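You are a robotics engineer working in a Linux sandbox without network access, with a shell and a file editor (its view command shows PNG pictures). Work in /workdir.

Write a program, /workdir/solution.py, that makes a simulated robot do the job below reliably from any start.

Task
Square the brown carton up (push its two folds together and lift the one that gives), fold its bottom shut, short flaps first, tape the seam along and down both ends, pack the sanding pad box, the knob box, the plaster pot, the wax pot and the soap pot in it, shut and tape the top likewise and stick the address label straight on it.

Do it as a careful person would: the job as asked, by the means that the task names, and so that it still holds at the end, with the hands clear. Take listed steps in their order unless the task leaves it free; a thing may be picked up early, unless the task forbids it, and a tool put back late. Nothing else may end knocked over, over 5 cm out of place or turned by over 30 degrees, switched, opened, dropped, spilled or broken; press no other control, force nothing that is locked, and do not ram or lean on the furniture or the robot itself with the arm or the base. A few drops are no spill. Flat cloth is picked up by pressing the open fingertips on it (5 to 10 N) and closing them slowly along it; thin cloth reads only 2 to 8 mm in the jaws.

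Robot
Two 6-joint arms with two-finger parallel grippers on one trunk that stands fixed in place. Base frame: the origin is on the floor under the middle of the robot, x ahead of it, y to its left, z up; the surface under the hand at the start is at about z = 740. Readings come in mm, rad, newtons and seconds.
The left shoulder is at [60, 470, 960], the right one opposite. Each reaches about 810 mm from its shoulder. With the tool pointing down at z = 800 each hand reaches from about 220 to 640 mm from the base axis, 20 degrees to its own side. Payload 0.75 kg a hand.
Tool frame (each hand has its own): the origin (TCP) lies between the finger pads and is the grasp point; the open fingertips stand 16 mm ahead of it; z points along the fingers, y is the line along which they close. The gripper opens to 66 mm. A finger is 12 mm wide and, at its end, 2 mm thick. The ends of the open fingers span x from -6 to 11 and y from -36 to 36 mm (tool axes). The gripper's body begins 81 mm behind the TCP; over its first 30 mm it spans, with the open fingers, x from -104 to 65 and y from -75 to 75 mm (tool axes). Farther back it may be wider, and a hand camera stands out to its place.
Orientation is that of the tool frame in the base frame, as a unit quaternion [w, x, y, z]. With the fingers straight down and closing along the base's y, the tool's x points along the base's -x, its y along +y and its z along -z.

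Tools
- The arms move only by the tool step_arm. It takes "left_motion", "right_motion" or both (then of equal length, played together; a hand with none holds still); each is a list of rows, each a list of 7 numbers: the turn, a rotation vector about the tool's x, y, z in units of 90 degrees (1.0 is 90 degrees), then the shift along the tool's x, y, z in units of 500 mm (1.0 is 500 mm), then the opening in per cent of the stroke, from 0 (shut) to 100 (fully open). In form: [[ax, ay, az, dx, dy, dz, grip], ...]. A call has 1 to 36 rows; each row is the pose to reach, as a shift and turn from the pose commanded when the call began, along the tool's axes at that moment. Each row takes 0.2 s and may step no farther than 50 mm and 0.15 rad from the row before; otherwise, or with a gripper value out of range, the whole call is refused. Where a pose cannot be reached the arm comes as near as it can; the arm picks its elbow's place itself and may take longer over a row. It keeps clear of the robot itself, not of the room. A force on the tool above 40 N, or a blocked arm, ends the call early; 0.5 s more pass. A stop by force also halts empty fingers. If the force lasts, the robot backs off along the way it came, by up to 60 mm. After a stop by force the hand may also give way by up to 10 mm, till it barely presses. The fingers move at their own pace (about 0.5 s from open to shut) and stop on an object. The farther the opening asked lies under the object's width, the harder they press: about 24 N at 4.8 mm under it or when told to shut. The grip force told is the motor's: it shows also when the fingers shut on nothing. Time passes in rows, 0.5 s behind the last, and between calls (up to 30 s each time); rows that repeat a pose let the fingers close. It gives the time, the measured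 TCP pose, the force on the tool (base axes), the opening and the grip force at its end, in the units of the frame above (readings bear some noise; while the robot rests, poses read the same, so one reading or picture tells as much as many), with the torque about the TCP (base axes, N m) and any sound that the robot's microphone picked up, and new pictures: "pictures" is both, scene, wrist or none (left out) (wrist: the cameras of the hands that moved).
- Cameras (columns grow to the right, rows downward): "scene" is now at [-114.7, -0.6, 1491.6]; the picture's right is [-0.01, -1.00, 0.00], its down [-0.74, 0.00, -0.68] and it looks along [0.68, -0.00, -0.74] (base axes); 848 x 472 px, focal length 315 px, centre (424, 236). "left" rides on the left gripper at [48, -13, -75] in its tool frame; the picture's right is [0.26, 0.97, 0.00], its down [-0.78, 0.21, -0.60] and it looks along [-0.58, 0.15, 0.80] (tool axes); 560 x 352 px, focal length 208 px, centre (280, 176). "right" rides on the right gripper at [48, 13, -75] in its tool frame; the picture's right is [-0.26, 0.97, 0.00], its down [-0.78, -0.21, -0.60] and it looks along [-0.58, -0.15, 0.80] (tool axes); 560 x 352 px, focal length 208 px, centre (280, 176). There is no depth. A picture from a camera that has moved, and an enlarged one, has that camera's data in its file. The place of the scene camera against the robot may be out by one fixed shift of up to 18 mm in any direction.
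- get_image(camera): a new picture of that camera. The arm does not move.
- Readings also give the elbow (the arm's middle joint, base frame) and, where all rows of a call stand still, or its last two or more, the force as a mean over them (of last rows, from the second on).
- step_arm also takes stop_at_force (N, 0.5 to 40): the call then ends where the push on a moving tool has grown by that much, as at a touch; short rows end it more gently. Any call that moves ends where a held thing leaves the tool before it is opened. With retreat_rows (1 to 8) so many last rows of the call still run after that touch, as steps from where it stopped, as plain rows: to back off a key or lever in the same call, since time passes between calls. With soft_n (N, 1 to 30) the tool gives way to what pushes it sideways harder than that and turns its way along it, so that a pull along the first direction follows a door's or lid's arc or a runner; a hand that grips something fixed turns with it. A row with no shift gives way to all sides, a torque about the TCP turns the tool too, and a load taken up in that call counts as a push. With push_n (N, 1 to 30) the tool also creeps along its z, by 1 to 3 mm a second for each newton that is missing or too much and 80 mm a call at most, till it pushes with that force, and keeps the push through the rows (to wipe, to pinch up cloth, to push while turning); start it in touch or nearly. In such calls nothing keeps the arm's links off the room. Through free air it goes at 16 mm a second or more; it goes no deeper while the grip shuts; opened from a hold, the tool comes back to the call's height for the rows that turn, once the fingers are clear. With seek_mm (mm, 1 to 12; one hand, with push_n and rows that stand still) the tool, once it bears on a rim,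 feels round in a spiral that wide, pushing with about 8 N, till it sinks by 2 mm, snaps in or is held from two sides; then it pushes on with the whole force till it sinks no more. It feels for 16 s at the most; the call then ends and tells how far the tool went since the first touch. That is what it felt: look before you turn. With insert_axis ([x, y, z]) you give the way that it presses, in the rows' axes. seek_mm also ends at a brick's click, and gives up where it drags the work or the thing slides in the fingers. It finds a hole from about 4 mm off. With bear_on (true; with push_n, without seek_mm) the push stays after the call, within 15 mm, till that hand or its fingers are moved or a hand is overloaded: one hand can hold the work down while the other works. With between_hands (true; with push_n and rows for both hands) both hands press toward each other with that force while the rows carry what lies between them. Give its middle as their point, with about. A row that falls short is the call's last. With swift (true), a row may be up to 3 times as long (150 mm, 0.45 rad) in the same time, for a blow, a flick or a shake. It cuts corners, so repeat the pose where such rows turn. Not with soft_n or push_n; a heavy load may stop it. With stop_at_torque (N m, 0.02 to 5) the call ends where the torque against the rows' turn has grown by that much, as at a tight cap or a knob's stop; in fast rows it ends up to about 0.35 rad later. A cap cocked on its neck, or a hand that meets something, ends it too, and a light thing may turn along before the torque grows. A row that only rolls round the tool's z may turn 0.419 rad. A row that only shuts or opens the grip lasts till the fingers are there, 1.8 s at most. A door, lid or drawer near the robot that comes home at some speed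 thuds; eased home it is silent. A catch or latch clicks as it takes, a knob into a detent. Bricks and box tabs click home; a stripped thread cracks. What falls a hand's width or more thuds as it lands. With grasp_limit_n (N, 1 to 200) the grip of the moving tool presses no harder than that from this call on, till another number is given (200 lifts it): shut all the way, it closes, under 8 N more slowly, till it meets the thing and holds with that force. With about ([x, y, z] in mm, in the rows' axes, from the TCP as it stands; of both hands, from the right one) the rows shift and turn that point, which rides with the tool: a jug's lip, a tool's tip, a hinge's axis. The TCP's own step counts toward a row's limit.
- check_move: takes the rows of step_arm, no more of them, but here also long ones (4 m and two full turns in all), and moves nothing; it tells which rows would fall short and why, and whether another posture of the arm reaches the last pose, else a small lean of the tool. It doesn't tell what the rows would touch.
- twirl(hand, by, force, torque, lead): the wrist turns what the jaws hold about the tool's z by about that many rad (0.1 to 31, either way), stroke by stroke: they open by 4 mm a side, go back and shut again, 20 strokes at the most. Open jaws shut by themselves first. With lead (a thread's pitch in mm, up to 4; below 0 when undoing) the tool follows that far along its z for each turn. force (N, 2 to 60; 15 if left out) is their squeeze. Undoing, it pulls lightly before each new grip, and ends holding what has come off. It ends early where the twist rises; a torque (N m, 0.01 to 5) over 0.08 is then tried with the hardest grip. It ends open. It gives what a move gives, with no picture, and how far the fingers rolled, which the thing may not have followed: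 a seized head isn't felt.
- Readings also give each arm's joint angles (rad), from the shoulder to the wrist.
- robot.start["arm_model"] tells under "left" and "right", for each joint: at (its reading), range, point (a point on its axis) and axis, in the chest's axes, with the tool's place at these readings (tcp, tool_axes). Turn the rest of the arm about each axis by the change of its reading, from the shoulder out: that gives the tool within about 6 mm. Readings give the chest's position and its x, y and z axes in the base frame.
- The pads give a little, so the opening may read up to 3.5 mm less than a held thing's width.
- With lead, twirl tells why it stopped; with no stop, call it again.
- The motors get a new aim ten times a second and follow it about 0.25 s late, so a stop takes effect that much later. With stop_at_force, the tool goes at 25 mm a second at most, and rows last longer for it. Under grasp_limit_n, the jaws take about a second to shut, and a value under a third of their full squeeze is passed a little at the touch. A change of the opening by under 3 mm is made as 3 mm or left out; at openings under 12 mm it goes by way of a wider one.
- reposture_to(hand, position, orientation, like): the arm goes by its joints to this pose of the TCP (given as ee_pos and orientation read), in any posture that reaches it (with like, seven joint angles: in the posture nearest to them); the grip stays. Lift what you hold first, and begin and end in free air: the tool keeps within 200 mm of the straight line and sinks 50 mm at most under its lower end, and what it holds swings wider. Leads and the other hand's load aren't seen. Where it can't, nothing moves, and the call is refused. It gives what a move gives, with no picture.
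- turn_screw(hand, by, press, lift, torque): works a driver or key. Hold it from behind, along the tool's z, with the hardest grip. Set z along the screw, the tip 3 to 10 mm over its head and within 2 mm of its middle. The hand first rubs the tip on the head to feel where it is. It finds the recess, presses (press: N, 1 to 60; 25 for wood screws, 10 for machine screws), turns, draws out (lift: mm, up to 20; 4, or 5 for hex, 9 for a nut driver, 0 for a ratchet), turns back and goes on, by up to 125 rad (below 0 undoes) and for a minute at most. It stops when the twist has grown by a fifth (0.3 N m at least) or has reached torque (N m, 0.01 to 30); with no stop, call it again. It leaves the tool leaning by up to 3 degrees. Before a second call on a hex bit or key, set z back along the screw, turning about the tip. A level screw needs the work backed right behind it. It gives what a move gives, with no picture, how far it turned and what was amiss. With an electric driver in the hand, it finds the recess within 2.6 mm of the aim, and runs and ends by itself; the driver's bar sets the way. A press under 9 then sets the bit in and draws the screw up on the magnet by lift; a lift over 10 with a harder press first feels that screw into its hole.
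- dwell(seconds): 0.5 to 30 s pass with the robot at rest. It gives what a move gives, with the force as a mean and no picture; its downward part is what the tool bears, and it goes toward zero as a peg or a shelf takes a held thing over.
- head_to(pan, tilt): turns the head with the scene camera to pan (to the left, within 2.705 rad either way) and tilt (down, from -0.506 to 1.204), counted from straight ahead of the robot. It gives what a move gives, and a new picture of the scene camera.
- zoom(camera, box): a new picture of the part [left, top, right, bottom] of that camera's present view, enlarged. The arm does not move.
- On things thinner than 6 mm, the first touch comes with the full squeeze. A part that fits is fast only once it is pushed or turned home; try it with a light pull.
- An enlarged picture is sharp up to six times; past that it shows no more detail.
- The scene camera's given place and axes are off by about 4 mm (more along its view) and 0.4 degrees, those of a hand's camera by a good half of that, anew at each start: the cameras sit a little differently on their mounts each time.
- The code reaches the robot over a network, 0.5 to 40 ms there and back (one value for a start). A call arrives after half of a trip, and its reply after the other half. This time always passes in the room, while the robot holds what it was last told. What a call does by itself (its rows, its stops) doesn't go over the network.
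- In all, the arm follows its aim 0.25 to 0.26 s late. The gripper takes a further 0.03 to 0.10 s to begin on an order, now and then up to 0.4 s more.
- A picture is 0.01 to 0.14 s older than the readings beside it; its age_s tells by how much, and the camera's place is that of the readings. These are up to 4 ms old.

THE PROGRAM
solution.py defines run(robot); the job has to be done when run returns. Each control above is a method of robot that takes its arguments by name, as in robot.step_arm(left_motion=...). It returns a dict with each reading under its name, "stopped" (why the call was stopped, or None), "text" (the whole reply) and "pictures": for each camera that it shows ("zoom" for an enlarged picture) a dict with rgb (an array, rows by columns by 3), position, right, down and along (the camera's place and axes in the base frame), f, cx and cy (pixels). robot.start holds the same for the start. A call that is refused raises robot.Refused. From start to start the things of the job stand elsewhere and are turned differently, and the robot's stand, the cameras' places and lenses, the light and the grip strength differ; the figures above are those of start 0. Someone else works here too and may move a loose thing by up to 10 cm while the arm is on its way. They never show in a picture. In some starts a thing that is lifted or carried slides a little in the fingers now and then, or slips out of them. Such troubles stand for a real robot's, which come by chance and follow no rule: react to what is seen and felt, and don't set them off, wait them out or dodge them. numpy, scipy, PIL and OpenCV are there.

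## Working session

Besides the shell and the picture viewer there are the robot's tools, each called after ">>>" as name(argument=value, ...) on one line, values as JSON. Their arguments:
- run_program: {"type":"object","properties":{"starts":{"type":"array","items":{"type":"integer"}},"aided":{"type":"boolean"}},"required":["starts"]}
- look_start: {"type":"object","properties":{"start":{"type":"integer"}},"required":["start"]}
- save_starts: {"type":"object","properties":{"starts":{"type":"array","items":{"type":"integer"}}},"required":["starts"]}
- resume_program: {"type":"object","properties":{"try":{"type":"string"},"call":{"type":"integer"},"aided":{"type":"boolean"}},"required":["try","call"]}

Start 0 reads:
t: 0.0
left_ee_pos: [332.6, 253.9, 1034.1]
left_orientation: [-0.008, 0.001, 1.0, 0.007]
left_ft_force: [-0.3, -0.7, 0.9]
left_moment: [-0.04, -0.02, -0.01]
left_grip_width: 65.9
left_gripper_force: 0.1
left_joint angles: [0.67, -0.021, 0.0, 1.682, 0.0, 1.501, 0.668]
left_elbow: [101.9, 437.0, 1261.2]
right_ee_pos: [351.1, 6.9, 971.6]
right_orientation: [-0.007, -0.004, 1.0, -0.011]
right_ft_force: [-0.6, -1.0, -1.1]
right_moment: [0.05, -0.02, 0.0]
right_grip_width: 65.9
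right_gripper_force: 0.2
right_joint angles: [1.023, 0.908, 0.0, 0.414, 0.002, 1.845, 1.016]
right_elbow: [201.9, -237.0, 1098.0]
chest position: [0.2, 0.1, 960.1]
chest axes: [[1.0, -0.0002, 0.0], [0.0002, 1.0, 0.0], [0.0, 0.0, 1.0]]
head pan, tilt: [-0.007, 0.827]
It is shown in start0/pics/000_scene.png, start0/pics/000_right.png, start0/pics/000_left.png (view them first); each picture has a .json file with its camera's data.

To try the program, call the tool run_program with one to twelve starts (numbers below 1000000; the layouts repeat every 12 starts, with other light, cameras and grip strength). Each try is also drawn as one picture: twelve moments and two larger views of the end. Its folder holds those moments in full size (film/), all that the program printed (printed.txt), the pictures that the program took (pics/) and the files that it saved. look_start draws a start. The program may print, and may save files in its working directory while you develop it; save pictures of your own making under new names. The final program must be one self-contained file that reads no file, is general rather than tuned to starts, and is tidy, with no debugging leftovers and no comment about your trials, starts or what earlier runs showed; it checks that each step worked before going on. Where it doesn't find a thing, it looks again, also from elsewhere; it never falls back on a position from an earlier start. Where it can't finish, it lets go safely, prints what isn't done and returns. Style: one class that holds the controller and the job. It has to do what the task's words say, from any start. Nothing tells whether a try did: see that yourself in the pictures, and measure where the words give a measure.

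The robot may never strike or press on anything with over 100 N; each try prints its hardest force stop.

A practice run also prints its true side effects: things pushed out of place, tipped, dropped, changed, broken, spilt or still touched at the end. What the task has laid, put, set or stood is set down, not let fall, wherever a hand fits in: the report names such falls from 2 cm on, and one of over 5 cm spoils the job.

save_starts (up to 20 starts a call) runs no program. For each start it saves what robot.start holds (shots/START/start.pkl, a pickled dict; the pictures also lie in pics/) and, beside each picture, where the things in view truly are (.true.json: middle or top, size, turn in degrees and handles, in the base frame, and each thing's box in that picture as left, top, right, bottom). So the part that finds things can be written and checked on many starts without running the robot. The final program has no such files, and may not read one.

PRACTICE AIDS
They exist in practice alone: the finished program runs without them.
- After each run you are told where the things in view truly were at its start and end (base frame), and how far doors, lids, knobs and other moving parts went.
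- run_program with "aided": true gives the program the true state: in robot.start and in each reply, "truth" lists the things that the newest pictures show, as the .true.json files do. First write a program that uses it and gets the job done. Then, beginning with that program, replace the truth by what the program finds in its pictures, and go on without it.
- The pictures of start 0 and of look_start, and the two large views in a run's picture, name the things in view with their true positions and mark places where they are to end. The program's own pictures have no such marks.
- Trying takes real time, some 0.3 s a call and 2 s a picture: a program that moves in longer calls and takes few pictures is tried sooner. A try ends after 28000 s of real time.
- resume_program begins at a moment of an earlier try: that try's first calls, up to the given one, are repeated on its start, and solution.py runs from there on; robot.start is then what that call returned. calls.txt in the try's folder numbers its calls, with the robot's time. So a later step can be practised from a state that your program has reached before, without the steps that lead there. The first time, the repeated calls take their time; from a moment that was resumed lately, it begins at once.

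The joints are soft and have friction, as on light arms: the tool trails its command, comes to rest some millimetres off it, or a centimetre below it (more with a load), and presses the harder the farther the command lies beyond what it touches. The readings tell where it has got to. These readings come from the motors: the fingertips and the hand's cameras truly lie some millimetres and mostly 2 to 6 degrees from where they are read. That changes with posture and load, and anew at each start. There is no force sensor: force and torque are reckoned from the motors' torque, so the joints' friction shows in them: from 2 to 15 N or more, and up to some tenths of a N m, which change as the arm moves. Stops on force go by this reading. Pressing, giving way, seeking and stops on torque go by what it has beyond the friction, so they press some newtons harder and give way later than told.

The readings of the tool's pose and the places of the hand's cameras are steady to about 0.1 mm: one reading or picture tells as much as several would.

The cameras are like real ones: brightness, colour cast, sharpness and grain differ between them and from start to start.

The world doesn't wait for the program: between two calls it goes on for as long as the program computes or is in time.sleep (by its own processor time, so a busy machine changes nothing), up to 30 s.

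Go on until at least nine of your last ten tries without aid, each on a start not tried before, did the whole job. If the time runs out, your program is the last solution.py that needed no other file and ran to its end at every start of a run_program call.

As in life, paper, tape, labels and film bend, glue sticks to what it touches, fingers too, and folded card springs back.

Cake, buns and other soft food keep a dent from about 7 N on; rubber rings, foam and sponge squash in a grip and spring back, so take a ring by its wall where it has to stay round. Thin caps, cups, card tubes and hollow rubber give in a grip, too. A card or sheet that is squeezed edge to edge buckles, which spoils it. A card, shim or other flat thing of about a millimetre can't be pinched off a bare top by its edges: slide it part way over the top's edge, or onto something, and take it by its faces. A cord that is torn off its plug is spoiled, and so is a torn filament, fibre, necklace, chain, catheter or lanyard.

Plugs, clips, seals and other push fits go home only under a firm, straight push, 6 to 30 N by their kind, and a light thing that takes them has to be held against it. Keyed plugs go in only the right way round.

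```bash
cd /workdir; ls -laR . | head -50; cat start0/pics/*.json; nproc; free -g; python3 -V
```

```text
.:
total 16
drwxr-xr-x  4 agent agent 4096 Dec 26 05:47 .
drwxr-xr-x 22 root  root  4096 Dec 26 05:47 ..
drwxr-xr-x  2 agent agent 4096 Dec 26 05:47 pics
drwxr-xr-x  3 agent agent 4096 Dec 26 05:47 start0

./pics:
total 8
drwxr-xr-x 2 agent agent 4096 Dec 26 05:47 .
drwxr-xr-x 4 agent agent 4096 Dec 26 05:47 ..

./start0:
total 12
drwxr-xr-x 3 agent agent 4096 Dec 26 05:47 .
drwxr-xr-x 4 agent agent 4096 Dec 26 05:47 ..
drwxr-xr-x 2 agent agent 4096 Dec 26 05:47 pics

./start0/pics:
total 1196
drwxr-xr-x 2 agent agent   4096 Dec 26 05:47 .
drwxr-xr-x 3 agent agent   4096 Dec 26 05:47 ..
-rw-r--r-- 1 agent agent    196 Jan  1  1970 000_left.json
-rw-r--r-- 1 agent agent 295236 Jan  1  1970 000_left.png
-rw-r--r-- 1 agent agent    196 Jan  1  1970 000_right.json
-rw-r--r-- 1 agent agent 278444 Jan  1  1970 000_right.png
-rw-r--r-- 1 agent agent    190 Jan  1  1970 000_scene.json
-rw-r--r-- 1 agent agent 625759 Jan  1  1970 000_scene.png
{"position": [286.5, 240.5, 1109.4], "right": [-0.2549, 0.9668, 0.0165], "down": [0.7849, 0.1969, 0.5874], "along": [0.5648, 0.1627, -0.8091], "f": 208.4, "cx": 280.0, "cy": 176.0, "age_s": 0.121}{"position": [303.8, 20.1, 1046.8], "right": [0.249, 0.9682, -0.0243], "down": [0.7846, -0.1869, 0.5911], "along": [0.5678, -0.1662, -0.8062], "f": 208.4, "cx": 280.0, "cy": 176.0, "age_s": 0.124}{"position": [-114.7, -0.6, 1491.6], "right": [-0.0065, -1.0, 0.0], "down": [-0.736, 0.0048, -0.677], "along": [0.677, -0.0044, -0.736], "f": 314.6, "cx": 424.0, "cy": 236.0, "age_s": 0.115}2
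               total        used        free      shared  buff/cache   available
Mem:               3           0           3           0           0           3
Swap:              0           0           0
Python 3.13.15
```

View /workdir/start0/pics/000_scene.png

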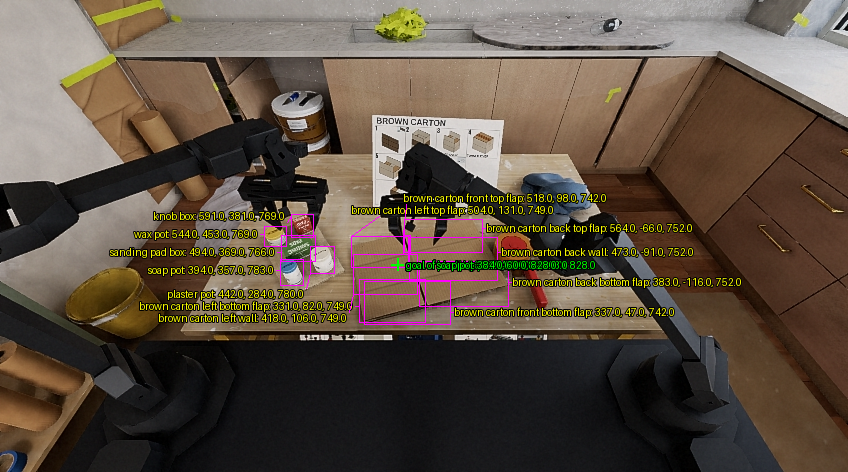

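View /workdir/start0/pics/000_right.png

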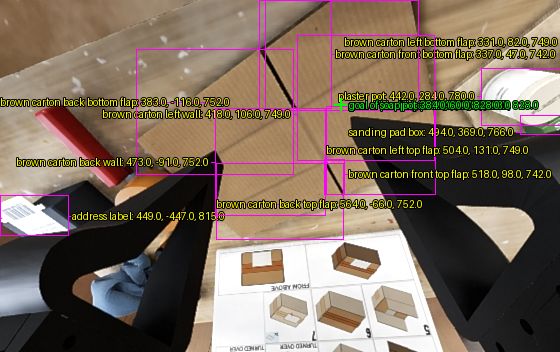

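View /workdir/start0/pics/000_left.png

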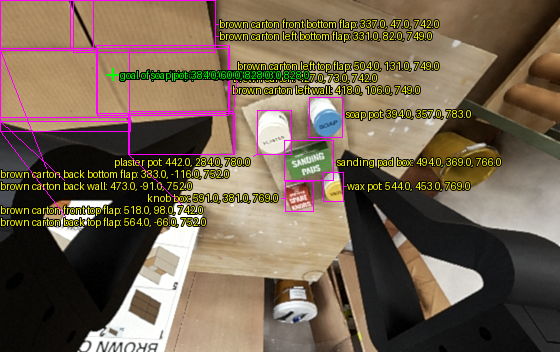

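>>> save_starts(starts=[0,1,2,3,4,5,6,7,8,9,10,11])

```text
shots/0: start.pkl, pics/000_scene.true.json, pics/000_right.true.json, pics/000_left.true.json
shots/1: start.pkl, pics/000_scene.true.json, pics/000_right.true.json, pics/000_left.true.json
shots/2: start.pkl, pics/000_scene.true.json, pics/000_right.true.json, pics/000_left.true.json
shots/3: start.pkl, pics/000_scene.true.json, pics/000_right.true.json, pics/000_left.true.json
shots/4: start.pkl, pics/000_scene.true.json, pics/000_right.true.json, pics/000_left.true.json
shots/5: start.pkl, pics/000_scene.true.json, pics/000_right.true.json, pics/000_left.true.json
shots/6: start.pkl, pics/000_scene.true.json, pics/000_right.true.json, pics/000_left.true.json
shots/7: start.pkl, pics/000_scene.true.json, pics/000_right.true.json, pics/000_left.true.json
shots/8: start.pkl, pics/000_scene.true.json, pics/000_right.true.json, pics/000_left.true.json
shots/9: start.pkl, pics/000_scene.true.json, pics/000_right.true.json, pics/000_left.true.json
shots/10: start.pkl, pics/000_scene.true.json, pics/000_right.true.json, pics/000_left.true.json
shots/11: start.pkl, pics/000_scene.true.json, pics/000_right.true.json, pics/000_left.true.json
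```

```bash
cd /workdir; ls shots/0 shots/0/pics; cat shots/0/pics/000_scene.true.json; echo; python3 -c "
import pickle
d=pickle.load(open('shots/0/start.pkl','rb'))
for k,v in d.items():
    if k=='pictures':
        for c,p in v.items(): print(c,{a:(b if a!='rgb' else b.shape) for a,b in p.items()})
    else: print(k,repr(v))
"
```

```text
shots/0:
pics
start.pkl

shots/0/pics:
000_left.json
000_left.png
000_left.true.json
000_right.json
000_right.png
000_right.true.json
000_scene.json
000_scene.png
000_scene.true.json
{"time_s": 0.0, "things": [{"name": "brown carton", "centre": [427.0, 73.0, 742.0], "size": [240.0, 101.0, 4.0], "yaw": -74.0, "tilt": 0, "foot_top_z": [740.0, 743.0]}, {"name": "sanding pad box", "centre": [494.0, 369.0, 766.0], "size": [85.0, 50.0, 34.0], "yaw": 124.0, "tilt": 0, "foot_top_z": [749.0, 783.0], "box": [281, 235, 315, 261]}, {"name": "brown carton inside", "top": [384.0, 60.0, 828.0], "size": [228.0, 158.0], "yaw": -74.0}, {"name": "knob box", "centre": [591.0, 381.0, 769.0], "size": [50.0, 45.0, 40.0], "yaw": 124.0, "tilt": 0, "foot_top_z": [749.0, 789.0], "box": [291, 214, 313, 237]}, {"name": "plaster pot", "centre": [442.0, 284.0, 780.0], "size": [54.0, 54.0, 62.0], "yaw": 124.0, "tilt": 0, "foot_top_z": [749.0, 811.0], "box": [310, 246, 334, 273]}, {"name": "wax pot", "centre": [544.0, 453.0, 769.0], "size": [54.0, 54.0, 40.0], "yaw": 124.0, "tilt": 0, "foot_top_z": [749.0, 789.0], "box": [264, 226, 286, 246]}, {"name": "soap pot", "centre": [394.0, 357.0, 783.0], "size": [42.0, 42.0, 68.0], "yaw": 124.0, "tilt": 0, "foot_top_z": [749.0, 817.0], "box": [280, 259, 303, 285]}, {"name": "address label", "centre": [449.0, -447.0, 815.0], "size": [76.0, 114.0, 0.0], "yaw": -85.0, "tilt": 0, "foot_top_z": [814.0, 816.0]}, {"name": "brown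 carton front bottom flap", "centre": [337.0, 47.0, 742.0], "handles": [[293.0, 75.0, 742.0]], "moves": "turns", "axis": [-0.27, 0.96, 0.0], "pivot": [379.0, 59.0, 742.0], "now": 0.0, "shut_open": [90.0, 0.0], "box": [364, 281, 450, 324]}, {"name": "brown carton left bottom flap", "centre": [331.0, 82.0, 749.0], "handles": [[305.0, 46.0, 750.0]], "moves": "turns", "axis": [0.27, -0.96, 0.03], "pivot": [373.0, 94.0, 749.0], "now": 0.0, "shut_open": [90.0, 0.0], "box": [359, 279, 425, 322]}, {"name": "brown carton left wall", "centre": [418.0, 106.0, 749.0], "moves": "turns", "axis": [-0.96, -0.27, 0.0], "pivot": [441.0, 24.0, 750.0], "now": 2.0, "shut_open": [90.0, 0.0], "box": [353, 254, 417, 294]}, {"name": "brown carton back bottom flap", "centre": [383.0, -116.0, 752.0], "handles": [[360.0, -163.0, 752.0]], "moves": "turns", "axis": [0.27, -0.96, 0.0], "pivot": [424.0, -105.0, 752.0], "now": 0.0, "shut_open": [90.0, 0.0], "box": [419, 261, 508, 306]}, {"name": "brown carton back wall", "centre": [473.0, -91.0, 752.0], "moves": "turns", "axis": [-0.96, -0.27, 0.0], "pivot": [506.0, -207.0, 750.0], "now": 178.0, "shut_open": [90.0, 0.0], "box": [409, 237, 497, 280]}, {"name": "brown carton left top flap", "centre": [504.0, 131.0, 749.0], "handles": [[538.0, 140.0, 749.0]], "moves": "turns", "axis": [-0.27, 0.96, -0.03], "pivot": [463.0, 119.0, 749.0], "now": 0.0, "shut_open": [90.0, 0.0], "box": [351, 236, 408, 267]}, {"name": "brown carton front top flap", "centre": [518.0, 98.0, 742.0], "handles": [[551.0, 107.0, 742.0]], "moves": "turns", "axis": [0.27, -0.96, 0.0], "pivot": [476.0, 86.0, 742.0], "now": 0.0, "shut_open": [90.0, 0.0], "box": [403, 235, 410, 254]}, {"name": "brown carton back top flap", "centre": [564.0, -66.0, 752.0], "handles": [[597.0, -56.0, 752.0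]], "moves": "turns", "axis": [-0.27, 0.96, 0.0], "pivot": [522.0, -77.0, 752.0], "now": 0.0, "shut_open": [90.0, 0.0], "box": [404, 219, 482, 252]}]}
stopped None
text 't: 0.0\nleft_ee_pos: [332.6, 253.9, 1034.1]\nleft_orientation: [-0.008, 0.001, 1.0, 0.007]\nleft_ft_force: [-0.3, -0.7, 0.9]\nleft_moment: [-0.04, -0.02, -0.01]\nleft_grip_width: 65.9\nleft_gripper_force: 0.1\nleft_joint angles: [0.67, -0.021, 0.0, 1.682, 0.0, 1.501, 0.668]\nleft_elbow: [101.9, 437.0, 1261.2]\nright_ee_pos: [351.1, 6.9, 971.6]\nright_orientation: [-0.007, -0.004, 1.0, -0.011]\nright_ft_force: [-0.6, -1.0, -1.1]\nright_moment: [0.05, -0.02, 0.0]\nright_grip_width: 65.9\nright_gripper_force: 0.2\nright_joint angles: [1.023, 0.908, 0.0, 0.414, 0.002, 1.845, 1.016]\nright_elbow: [201.9, -237.0, 1098.0]\nchest position: [0.2, 0.1, 960.1]\nchest axes: [[1.0, -0.0002, 0.0], [0.0002, 1.0, 0.0], [0.0, 0.0, 1.0]]\nhead pan, tilt: [-0.007, 0.827]'
t 0.0
left_ee_pos [332.6, 253.9, 1034.1]
left_orientation [-0.008, 0.001, 1.0, 0.007]
left_ft_force [-0.3, -0.7, 0.9]
left_moment [-0.04, -0.02, -0.01]
left_grip_width 65.9
left_gripper_force 0.1
left_joint angles [0.67, -0.021, 0.0, 1.682, 0.0, 1.501, 0.668]
left_elbow [101.9, 437.0, 1261.2]
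right_ee_pos [351.1, 6.9, 971.6]
right_orientation [-0.007, -0.004, 1.0, -0.011]
right_ft_force [-0.6, -1.0, -1.1]
right_moment [0.05, -0.02, 0.0]
right_grip_width 65.9
right_gripper_force 0.2
right_joint angles [1.023, 0.908, 0.0, 0.414, 0.002, 1.845, 1.016]
right_elbow [201.9, -237.0, 1098.0]
chest position [0.2, 0.1, 960.1]
chest axes [[1.0, -0.0002, 0.0], [0.0002, 1.0, 0.0], [0.0, 0.0, 1.0]]
head pan, tilt [-0.007, 0.827]
scene {'position': array([-1.1470e+02, -6.0000e-01,  1.4916e+03]), 'right': array([-0.0065, -1.    ,  0.    ]), 'down': array([-0.736 ,  0.0048, -0.677 ]), 'along': array([ 0.677 , -0.0044, -0.736 ]), 'f': 314.6, 'cx': 424.0, 'cy': 236.0, 'age_s': 0.115, 'rgb': (472, 848, 3)}
right {'position': array([ 303.8,   20.1, 1046.8]), 'right': array([ 0.249 ,  0.9682, -0.0243]), 'down': array([ 0.7846, -0.1869,  0.5911]), 'along': array([ 0.5678, -0.1662, -0.8062]), 'f': 208.4, 'cx': 280.0, 'cy': 176.0, 'age_s': 0.124, 'rgb': (352, 560, 3)}
left {'position': array([ 286.5,  240.5, 1109.4]), 'right': array([-0.2549,  0.9668,  0.0165]), 'down': array([0.7849, 0.1969, 0.5874]), 'along': array([ 0.5648,  0.1627, -0.8091]), 'f': 208.4, 'cx': 280.0, 'cy': 176.0, 'age_s': 0.121, 'rgb': (352, 560, 3)}
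arm_model {'left': {'at': [0.67073, -0.02059, 0.0, 1.68267, -0.00035, 1.50116, 0.66898], 'range': [[-3.05433, 3.05433], [-1.81514, 1.22173], [0.0, 0.0], [0.03491, 3.10669], [-3.05433, 3.05433], [-1.8326, 2.19911], [-3.05433, 3.05433]], 'point': [[60.0, 470.0, -48.0], [60.0, 470.0, 0.0], [60.0, 470.0, 0.0], [101.8, 436.8, 301.2], [257.8, 313.1, 283.0], [335.8, 251.2, 273.8], [334.1, 252.6, 169.1]], 'axis': [[0.0, 0.0, -1.0], [0.6215, 0.7834, 0.0], [0.0, 0.0, 0.0], [0.6215, 0.7834, 0.0], [-0.7802, 0.6189, 0.0911], [0.6215, 0.7834, 0.0003], [0.0167, -0.0137, 0.9998]], 'slides': [False, False, False, False, False, False, False], 'tcp': [332.6, 253.9, 74.1], 'tool_axes': [[-0.9999, 0.0007, 0.0159], [0.0009, 0.9999, 0.0136], [-0.0159, 0.0137, -0.9998]]}, 'right': {'at': [1.02294, 0.90844, 0.0, 0.41382, 0.00087, 1.84481, 1.01508], 'range': [[-3.05433, 3.05433], [-1.81514, 1.22173], [0.0, 0.0], [0.03491, 3.10669], [-3.05433, 3.05433], [-1.8326, 2.19911], [-3.05433, 3.05433]], 'point': [[60.0, -470.0, -48.1], [60.0, -470.0, 0.0], [60.0, -470.0, 0.0], [202.3, -236.8, 137.5], [303.3, -71.3, 186.7], [353.7, 11.4, 211.3], [352.3, 9.2, 106.6]], 'axis': [[0.0, 0.0, 1.0], [-0.8537, 0.5208, 0.0], [0.0, 0.0, 0.0], [-0.8537, 0.5208, 0.0], [0.5048, 0.8274, 0.2459], [-0.8538, 0.5207, 0.0009], [-0.014, -0.0213, -0.9997]], 'slides': [False, False, False, False, False, False, False], 'tcp': [351.0, 7.2, 11.6], 'tool_axes': [[-0.9999, -0.0071, 0.0134], [-0.0074, 0.9997, -0.0212], [-0.0132, -0.0213, -0.9997]]}}
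```

View /workdir/shots/0/pics/000_scene.png

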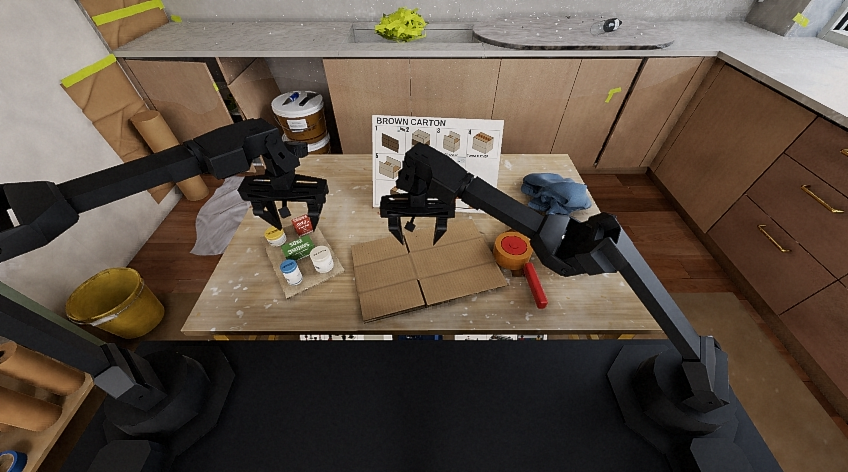

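```bash
cd /workdir; mkdir -p tmp; python3 -c "
from PIL import Image
for g in range(2):
    W=Image.new('RGB',(848*2,472*3))
    for i in range(6):
        W.paste(Image.open(f'shots/{g*6+i}/pics/000_scene.png'),((i%2)*848,(i//2)*472))
    W.save(f'tmp/m{g}.png')
import json
for s in range(12):
    print('---',s)
    seen={}
    for c in ['scene','left','right']:
        for t in json.load(open(f'shots/{s}/pics/000_{c}.true.json'))['things']:
            seen[t['name']]=t
    for n,t in seen.items():
        if 'moves' in t: continue
        print(n,t.get('centre',t.get('top')),t.get('size'),t.get('yaw'),t.get('foot_top_z'), t.get('handles',''))
"
```

```text
--- 0
brown carton [427.0, 73.0, 742.0] [240.0, 101.0, 4.0] -74.0 [740.0, 743.0] 
sanding pad box [494.0, 369.0, 766.0] [85.0, 50.0, 34.0] 124.0 [749.0, 783.0] 
brown carton inside [384.0, 60.0, 828.0] [228.0, 158.0] -74.0 None 
knob box [591.0, 381.0, 769.0] [50.0, 45.0, 40.0] 124.0 [749.0, 789.0] 
plaster pot [442.0, 284.0, 780.0] [54.0, 54.0, 62.0] 124.0 [749.0, 811.0] 
wax pot [544.0, 453.0, 769.0] [54.0, 54.0, 40.0] 124.0 [749.0, 789.0] 
soap pot [394.0, 357.0, 783.0] [42.0, 42.0, 68.0] 124.0 [749.0, 817.0] 
address label [449.0, -447.0, 815.0] [76.0, 114.0, 0.0] -85.0 [814.0, 816.0] 
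--- 1
brown carton [484.0, 84.0, 742.0] [240.0, 101.0, 4.0] -88.0 [740.0, 743.0] 
sanding pad box [564.0, 388.0, 766.0] [85.0, 50.0, 34.0] 111.0 [749.0, 783.0] 
brown carton inside [440.0, 82.0, 828.0] [228.0, 158.0] -88.0 None 
knob box [662.0, 378.0, 769.0] [50.0, 45.0, 40.0] 111.0 [749.0, 789.0] 
plaster pot [495.0, 316.0, 780.0] [54.0, 54.0, 62.0] 111.0 [749.0, 811.0] 
wax pot [632.0, 458.0, 769.0] [54.0, 54.0, 40.0] 111.0 [749.0, 789.0] 
soap pot [464.0, 398.0, 783.0] [42.0, 42.0, 68.0] 111.0 [749.0, 817.0] 
address label [457.0, -440.0, 815.0] [76.0, 114.0, 0.0] -95.0 [814.0, 816.0] 
goods board [564.0, 388.0, 744.0] [170.0, 270.0, 9.0] 111.0 [740.0, 749.0] 
--- 2
brown carton [419.0, 116.0, 742.0] [240.0, 101.0, 4.0] -86.0 [740.0, 743.0] 
sanding pad box [608.0, 378.0, 766.0] [85.0, 50.0, 34.0] 176.0 [749.0, 783.0] 
brown carton inside [374.0, 112.0, 828.0] [228.0, 158.0] -86.0 None 
knob box [659.0, 462.0, 769.0] [50.0, 45.0, 40.0] 176.0 [749.0, 789.0] 
plaster pot [644.0, 285.0, 780.0] [54.0, 54.0, 62.0] 176.0 [749.0, 811.0] 
wax pot [573.0, 468.0, 769.0] [54.0, 54.0, 40.0] 176.0 [749.0, 789.0] 
soap pot [557.0, 291.0, 783.0] [42.0, 42.0, 68.0] 176.0 [749.0, 817.0] 
address label [473.0, -455.0, 815.0] [76.0, 114.0, 0.0] -82.0 [814.0, 816.0] 
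red tape gun [421.0, -292.0, 769.0] [307.0, 125.0, 58.0] 3.0 [740.0, 798.0] [[329.0, -314.0, 769.0]]
--- 3
brown carton [434.0, 100.0, 742.0] [240.0, 101.0, 4.0] -78.0 [740.0, 743.0] 
sanding pad box [501.0, 392.0, 766.0] [85.0, 50.0, 34.0] -116.0 [749.0, 783.0] 
brown carton inside [390.0, 91.0, 828.0] [228.0, 158.0] -78.0 None 
knob box [441.0, 470.0, 769.0] [50.0, 45.0, 40.0] -116.0 [749.0, 789.0] 
plaster pot [600.0, 391.0, 780.0] [54.0, 54.0, 62.0] -116.0 [749.0, 811.0] 
wax pot [403.0, 393.0, 769.0] [54.0, 54.0, 40.0] -116.0 [749.0, 789.0] 
soap pot [562.0, 313.0, 783.0] [42.0, 42.0, 68.0] -116.0 [749.0, 817.0] 
address label [471.0, -442.0, 815.0] [76.0, 114.0, 0.0] -92.0 [814.0, 816.0] 
--- 4
brown carton [429.0, 63.0, 742.0] [240.0, 101.0, 4.0] -96.0 [740.0, 743.0] 
sanding pad box [489.0, 376.0, 766.0] [85.0, 50.0, 34.0] -14.0 [749.0, 783.0] 
brown carton inside [384.0, 68.0, 828.0] [228.0, 158.0] -96.0 None 
knob box [425.0, 301.0, 769.0] [50.0, 45.0, 40.0] -14.0 [749.0, 789.0] 
plaster pot [469.0, 473.0, 780.0] [54.0, 54.0, 62.0] -14.0 [749.0, 811.0] 
wax pot [508.0, 280.0, 769.0] [54.0, 54.0, 40.0] -14.0 [749.0, 789.0] 
soap pot [554.0, 452.0, 783.0] [42.0, 42.0, 68.0] -14.0 [749.0, 817.0] 
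address label [494.0, -502.0, 815.0] [76.0, 114.0, 0.0] -94.0 [814.0, 816.0] 
goods board [489.0, 376.0, 744.0] [170.0, 270.0, 9.0] -14.0 [740.0, 749.0] 
--- 5
sanding pad box [463.0, 427.0, 766.0] [85.0, 50.0, 34.0] 1.0 [749.0, 783.0] 
brown carton inside [426.0, 140.0, 828.0] [228.0, 158.0] -104.0 None 
knob box [420.0, 338.0, 769.0] [50.0, 45.0, 40.0] 1.0 [749.0, 789.0] 
plaster pot [419.0, 516.0, 780.0] [54.0, 54.0, 62.0] 1.0 [749.0, 811.0] 
wax pot [506.0, 340.0, 769.0] [54.0, 54.0, 40.0] 1.0 [749.0, 789.0] 
soap pot [506.0, 518.0, 783.0] [42.0, 42.0, 68.0] 1.0 [749.0, 817.0] 
address label [358.0, -443.0, 815.0] [76.0, 114.0, 0.0] -93.0 [814.0, 816.0] 
label feeder [384.0, -445.0, 777.0] [120.0, 118.0, 75.0] -93.0 [740.0, 815.0] 
goods board [463.0, 427.0, 744.0] [170.0, 270.0, 9.0] 1.0 [740.0, 749.0] 
red tape gun [453.0, -270.0, 769.0] [307.0, 125.0, 58.0] -4.0 [740.0, 798.0] [[358.0, -282.0, 769.0]]
blue work shorts [744.0, -477.0, 773.0] None None None 
--- 6
brown carton [435.0, 80.0, 742.0] [240.0, 101.0, 4.0] -90.0 [740.0, 743.0] 
sanding pad box [567.0, 392.0, 766.0] [85.0, 50.0, 34.0] 114.0 [749.0, 783.0] 
brown carton inside [390.0, 80.0, 828.0] [228.0, 158.0] -90.0 None 
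knob box [665.0, 388.0, 769.0] [50.0, 45.0, 40.0] 114.0 [749.0, 789.0] 
plaster pot [502.0, 317.0, 780.0] [54.0, 54.0, 62.0] 114.0 [749.0, 811.0] 
wax pot [630.0, 466.0, 769.0] [54.0, 54.0, 40.0] 114.0 [749.0, 789.0] 
soap pot [467.0, 396.0, 783.0] [42.0, 42.0, 68.0] 114.0 [749.0, 817.0] 
address label [439.0, -445.0, 815.0] [76.0, 114.0, 0.0] -90.0 [814.0, 816.0] 
--- 7
brown carton [471.0, 67.0, 742.0] [240.0, 101.0, 4.0] -107.0 [740.0, 743.0] 
sanding pad box [400.0, 382.0, 766.0] [85.0, 50.0, 34.0] -179.0 [749.0, 783.0] 
brown carton inside [429.0, 80.0, 828.0] [228.0, 158.0] -107.0 None 
knob box [442.0, 471.0, 769.0] [50.0, 45.0, 40.0] -179.0 [749.0, 789.0] 
plaster pot [443.0, 293.0, 780.0] [54.0, 54.0, 62.0] -179.0 [749.0, 811.0] 
wax pot [356.0, 470.0, 769.0] [54.0, 54.0, 40.0] -179.0 [749.0, 789.0] 
soap pot [356.0, 292.0, 783.0] [42.0, 42.0, 68.0] -179.0 [749.0, 817.0] 
address label [448.0, -448.0, 815.0] [76.0, 114.0, 0.0] -84.0 [814.0, 816.0] 
goods board [400.0, 382.0, 744.0] [170.0, 270.0, 9.0] -179.0 [740.0, 749.0] 
--- 8
sanding pad box [569.0, 364.0, 766.0] [85.0, 50.0, 34.0] 84.0 [749.0, 783.0] 
brown carton inside [420.0, 101.0, 828.0] [228.0, 158.0] -82.0 None 
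knob box [652.0, 312.0, 769.0] [50.0, 45.0, 40.0] 84.0 [749.0, 789.0] 
plaster pot [475.0, 332.0, 780.0] [54.0, 54.0, 62.0] 84.0 [749.0, 811.0] 
wax pot [661.0, 397.0, 769.0] [54.0, 54.0, 40.0] 84.0 [749.0, 789.0] 
soap pot [484.0, 418.0, 783.0] [42.0, 42.0, 68.0] 84.0 [749.0, 817.0] 
address label [406.0, -450.0, 815.0] [76.0, 114.0, 0.0] -83.0 [814.0, 816.0] 
goods board [569.0, 364.0, 744.0] [170.0, 270.0, 9.0] 84.0 [740.0, 749.0] 
--- 9
brown carton [398.0, 42.0, 742.0] [240.0, 101.0, 4.0] -83.0 [740.0, 743.0] 
sanding pad box [431.0, 379.0, 766.0] [85.0, 50.0, 34.0] -166.0 [749.0, 783.0] 
brown carton inside [354.0, 37.0, 828.0] [228.0, 158.0] -83.0 None 
knob box [453.0, 474.0, 769.0] [50.0, 45.0, 40.0] -166.0 [749.0, 789.0] 
plaster pot [493.0, 301.0, 780.0] [54.0, 54.0, 62.0] -166.0 [749.0, 811.0] 
wax pot [370.0, 454.0, 769.0] [54.0, 54.0, 40.0] -166.0 [749.0, 789.0] 
soap pot [409.0, 281.0, 783.0] [42.0, 42.0, 68.0] -166.0 [749.0, 817.0] 
address label [330.0, -505.0, 815.0] [76.0, 114.0, 0.0] -90.0 [814.0, 816.0] 
goods board [431.0, 379.0, 744.0] [170.0, 270.0, 9.0] -166.0 [740.0, 749.0] 
--- 10
brown carton [435.0, 114.0, 742.0] [240.0, 101.0, 4.0] -97.0 [740.0, 743.0] 
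sanding pad box [390.0, 419.0, 766.0] [85.0, 50.0, 34.0] -172.0 [749.0, 783.0] 
brown carton inside [391.0, 120.0, 828.0] [228.0, 158.0] -97.0 None 
knob box [422.0, 512.0, 769.0] [50.0, 45.0, 40.0] -172.0 [749.0, 789.0] 
plaster pot [444.0, 335.0, 780.0] [54.0, 54.0, 62.0] -172.0 [749.0, 811.0] 
wax pot [337.0, 500.0, 769.0] [54.0, 54.0, 40.0] -172.0 [749.0, 789.0] 
soap pot [358.0, 323.0, 783.0] [42.0, 42.0, 68.0] -172.0 [749.0, 817.0] 
address label [370.0, -449.0, 815.0] [76.0, 114.0, 0.0] -99.0 [814.0, 816.0] 
--- 11
brown carton [453.0, 77.0, 742.0] [240.0, 101.0, 4.0] -96.0 [740.0, 743.0] 
sanding pad box [461.0, 391.0, 766.0] [85.0, 50.0, 34.0] 32.0 [749.0, 783.0] 
brown carton inside [409.0, 82.0, 828.0] [228.0, 158.0] -96.0 None 
knob box [470.0, 293.0, 769.0] [50.0, 45.0, 40.0] 32.0 [749.0, 789.0] 
plaster pot [378.0, 446.0, 780.0] [54.0, 54.0, 62.0] 32.0 [749.0, 811.0] 
wax pot [543.0, 338.0, 769.0] [54.0, 54.0, 40.0] 32.0 [749.0, 789.0] 
soap pot [452.0, 491.0, 783.0] [42.0, 42.0, 68.0] 32.0 [749.0, 817.0] 
address label [414.0, -449.0, 815.0] [76.0, 114.0, 0.0] -93.0 [814.0, 816.0] 
```

View /workdir/tmp/m0.png

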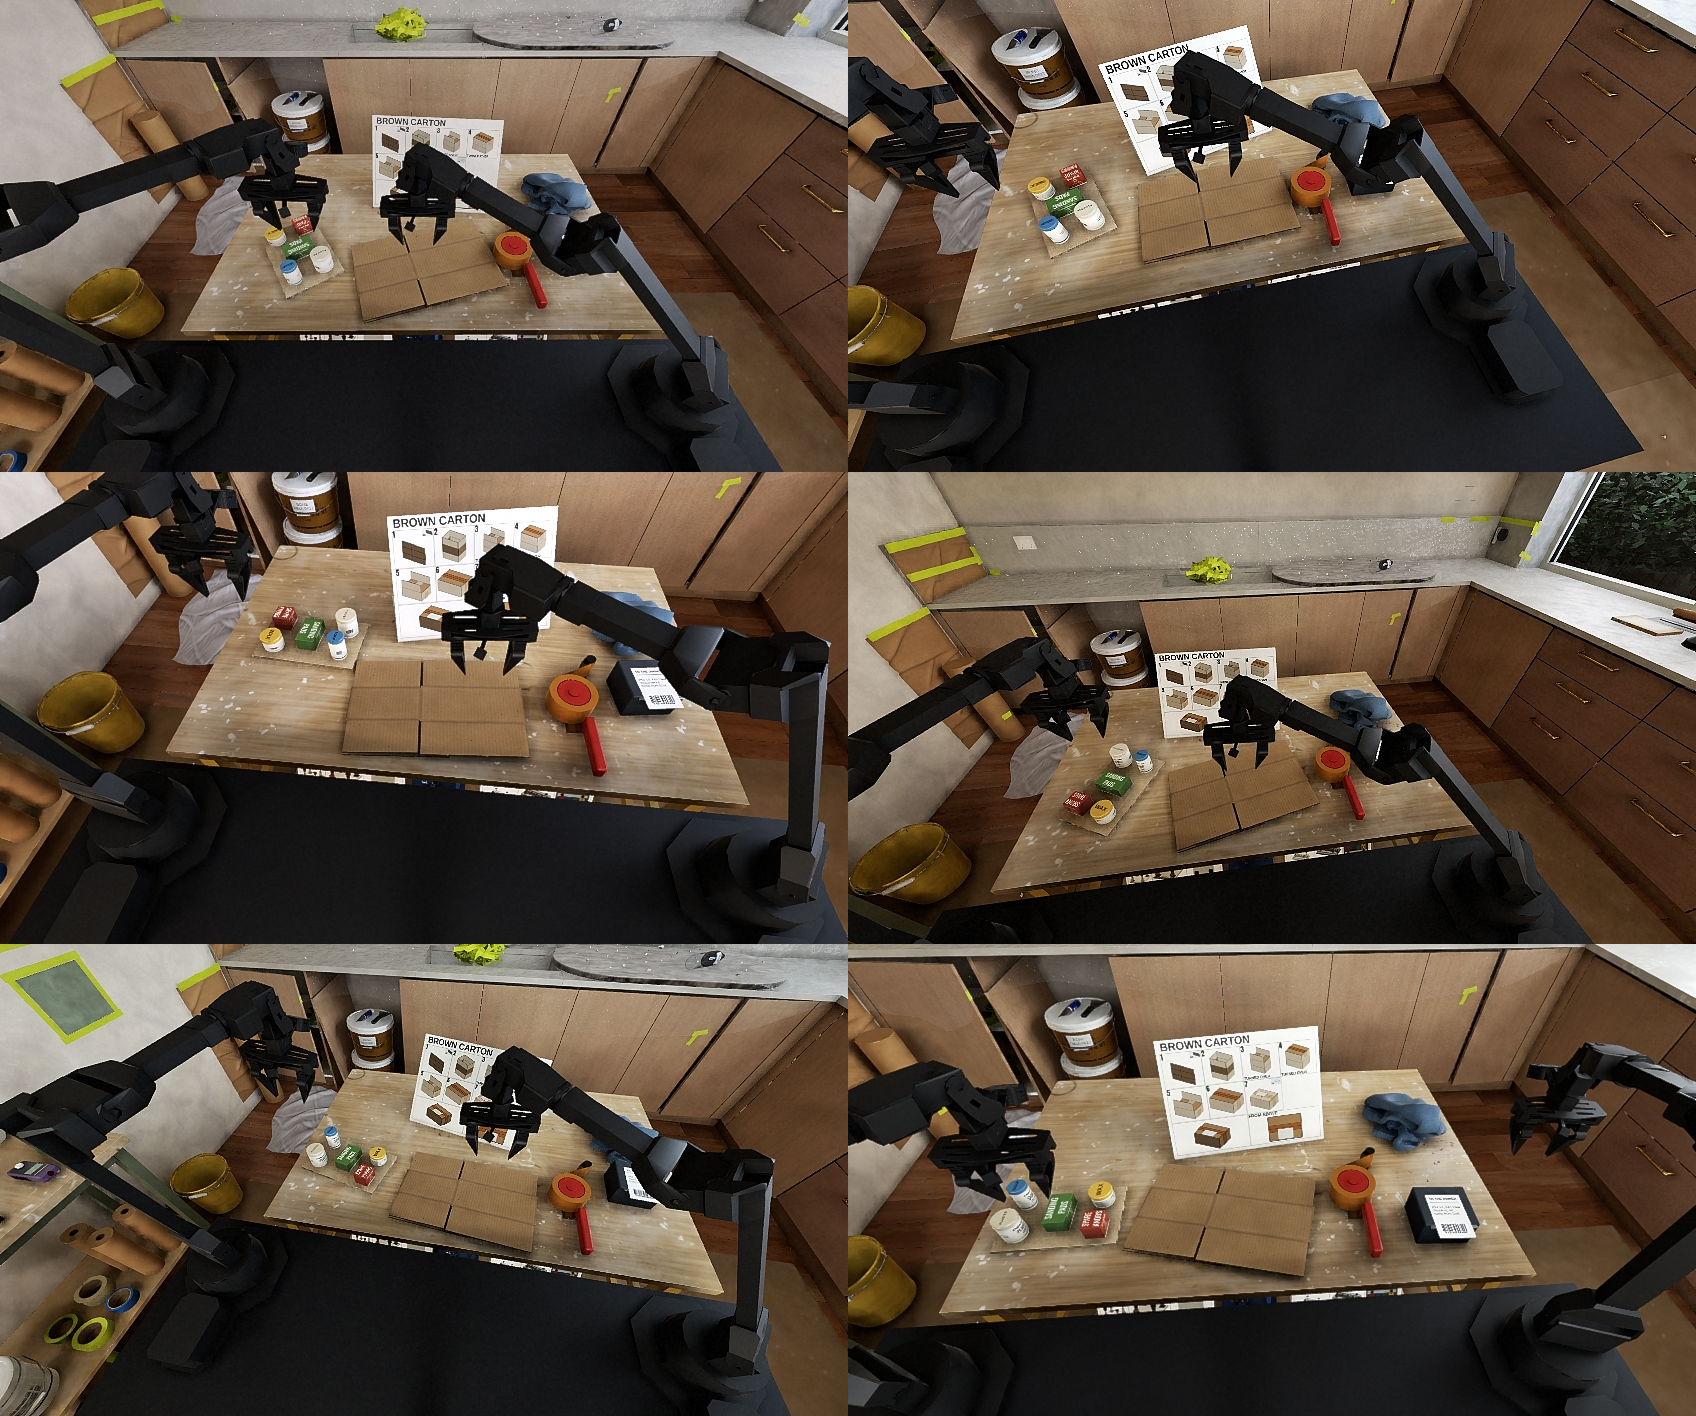

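View /workdir/tmp/m1.png

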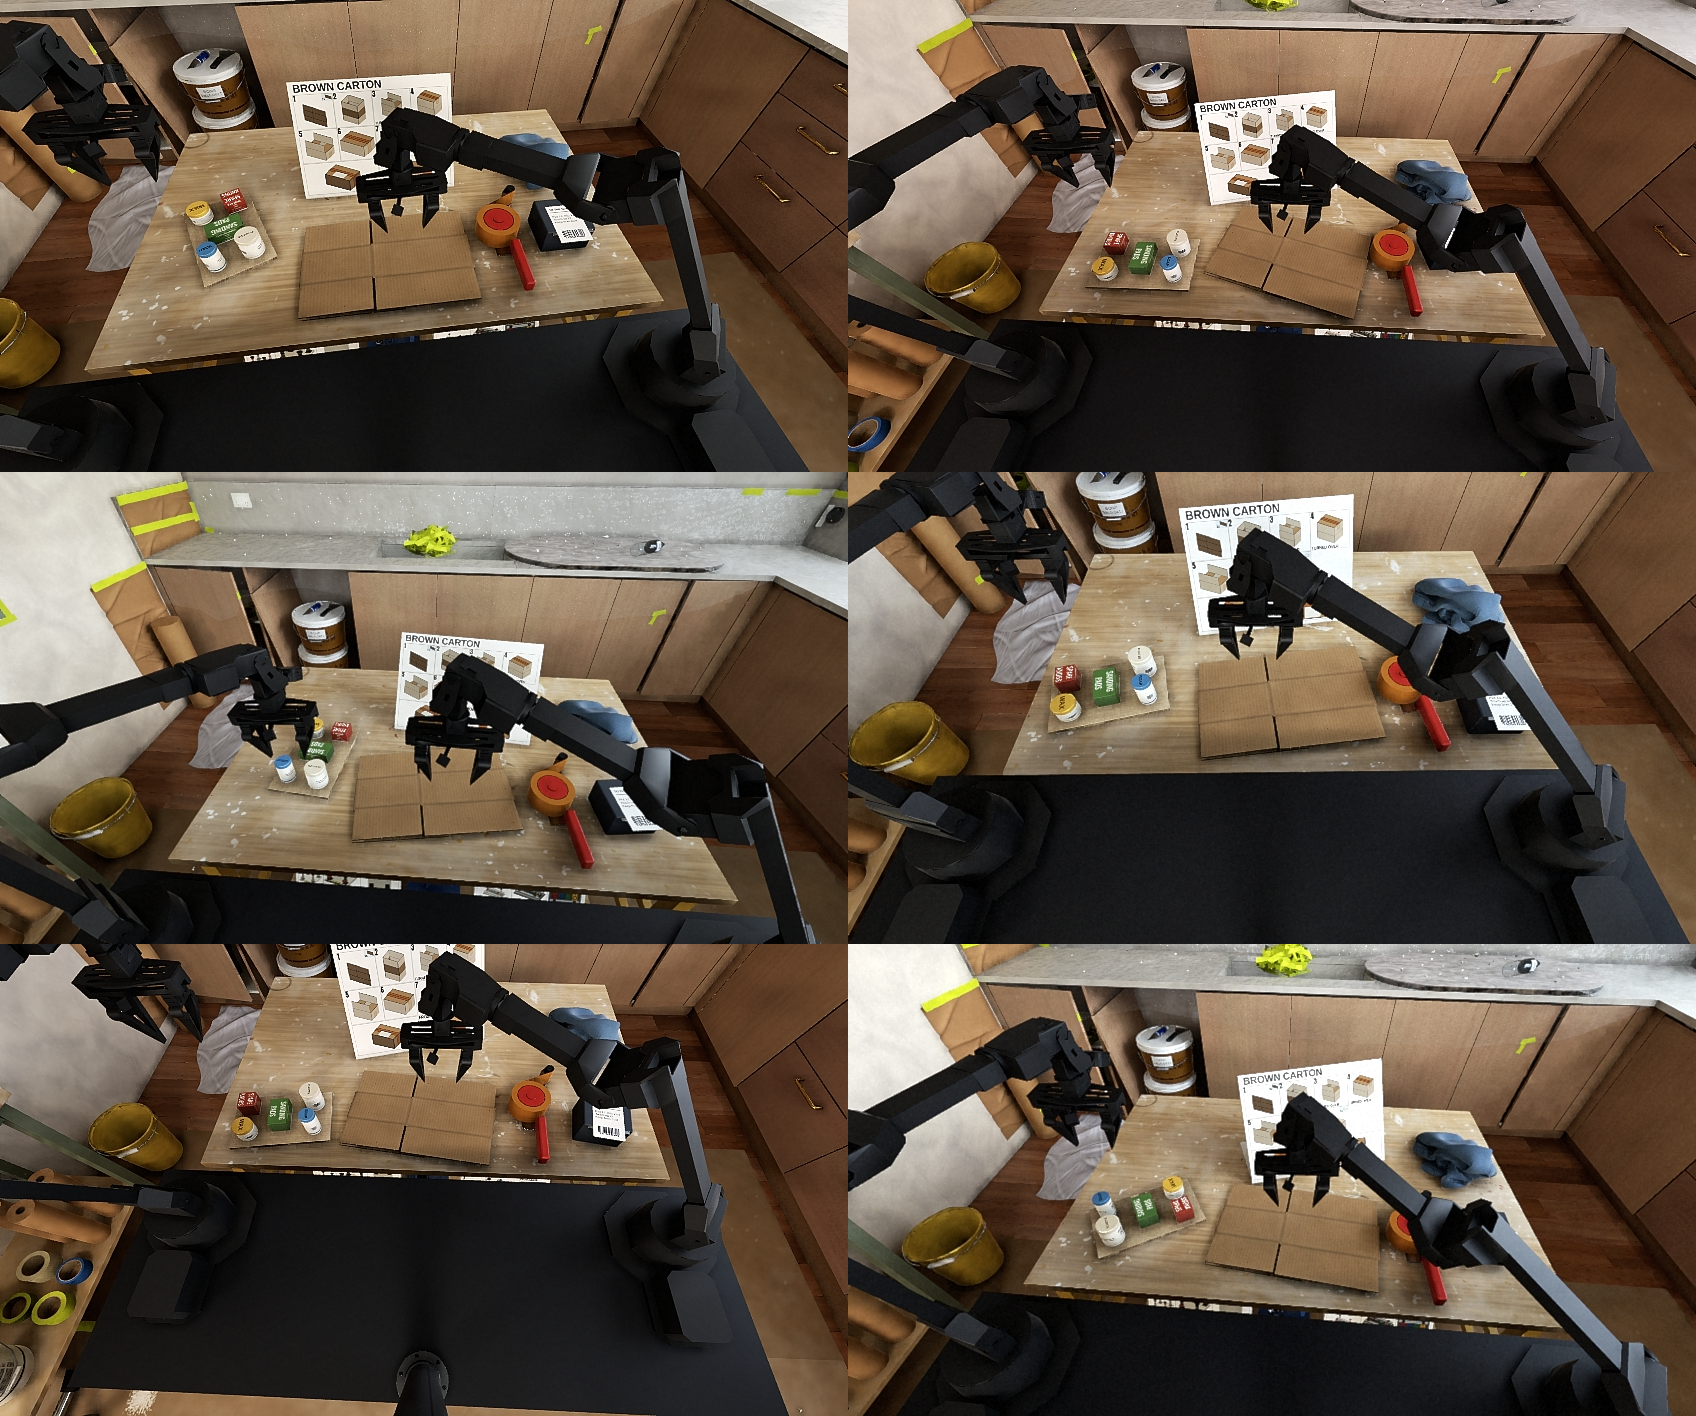

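```bash
cd /workdir; cat > solution.py <<'EOF'
import numpy as np, json
from PIL import Image
def run(robot):
    print(json.dumps(robot.start.get('truth'), indent=0).replace('\n',' '))
    for n,b in dict(card=[295,75,485,220],card1=[300,95,400,150],card2=[380,85,480,145],card3=[310,140,450,190],card4=[320,165,480,220],gun=[460,195,570,320],label=[545,230,645,310],carton=[265,205,485,340],goods=[130,220,290,320]).items():
        r=robot.zoom(camera='scene',box=b)
        print(n,list(r.keys()),r['pictures']['zoom']['rgb'].shape,{k:v for k,v in r['pictures']['zoom'].items() if k!='rgb'})
        Image.fromarray(r['pictures']['zoom']['rgb']).save(f'z_{n}.png')
    print(r['text'])
    print([m for m in dir(robot)])
EOF
```

```text
(no output)
```

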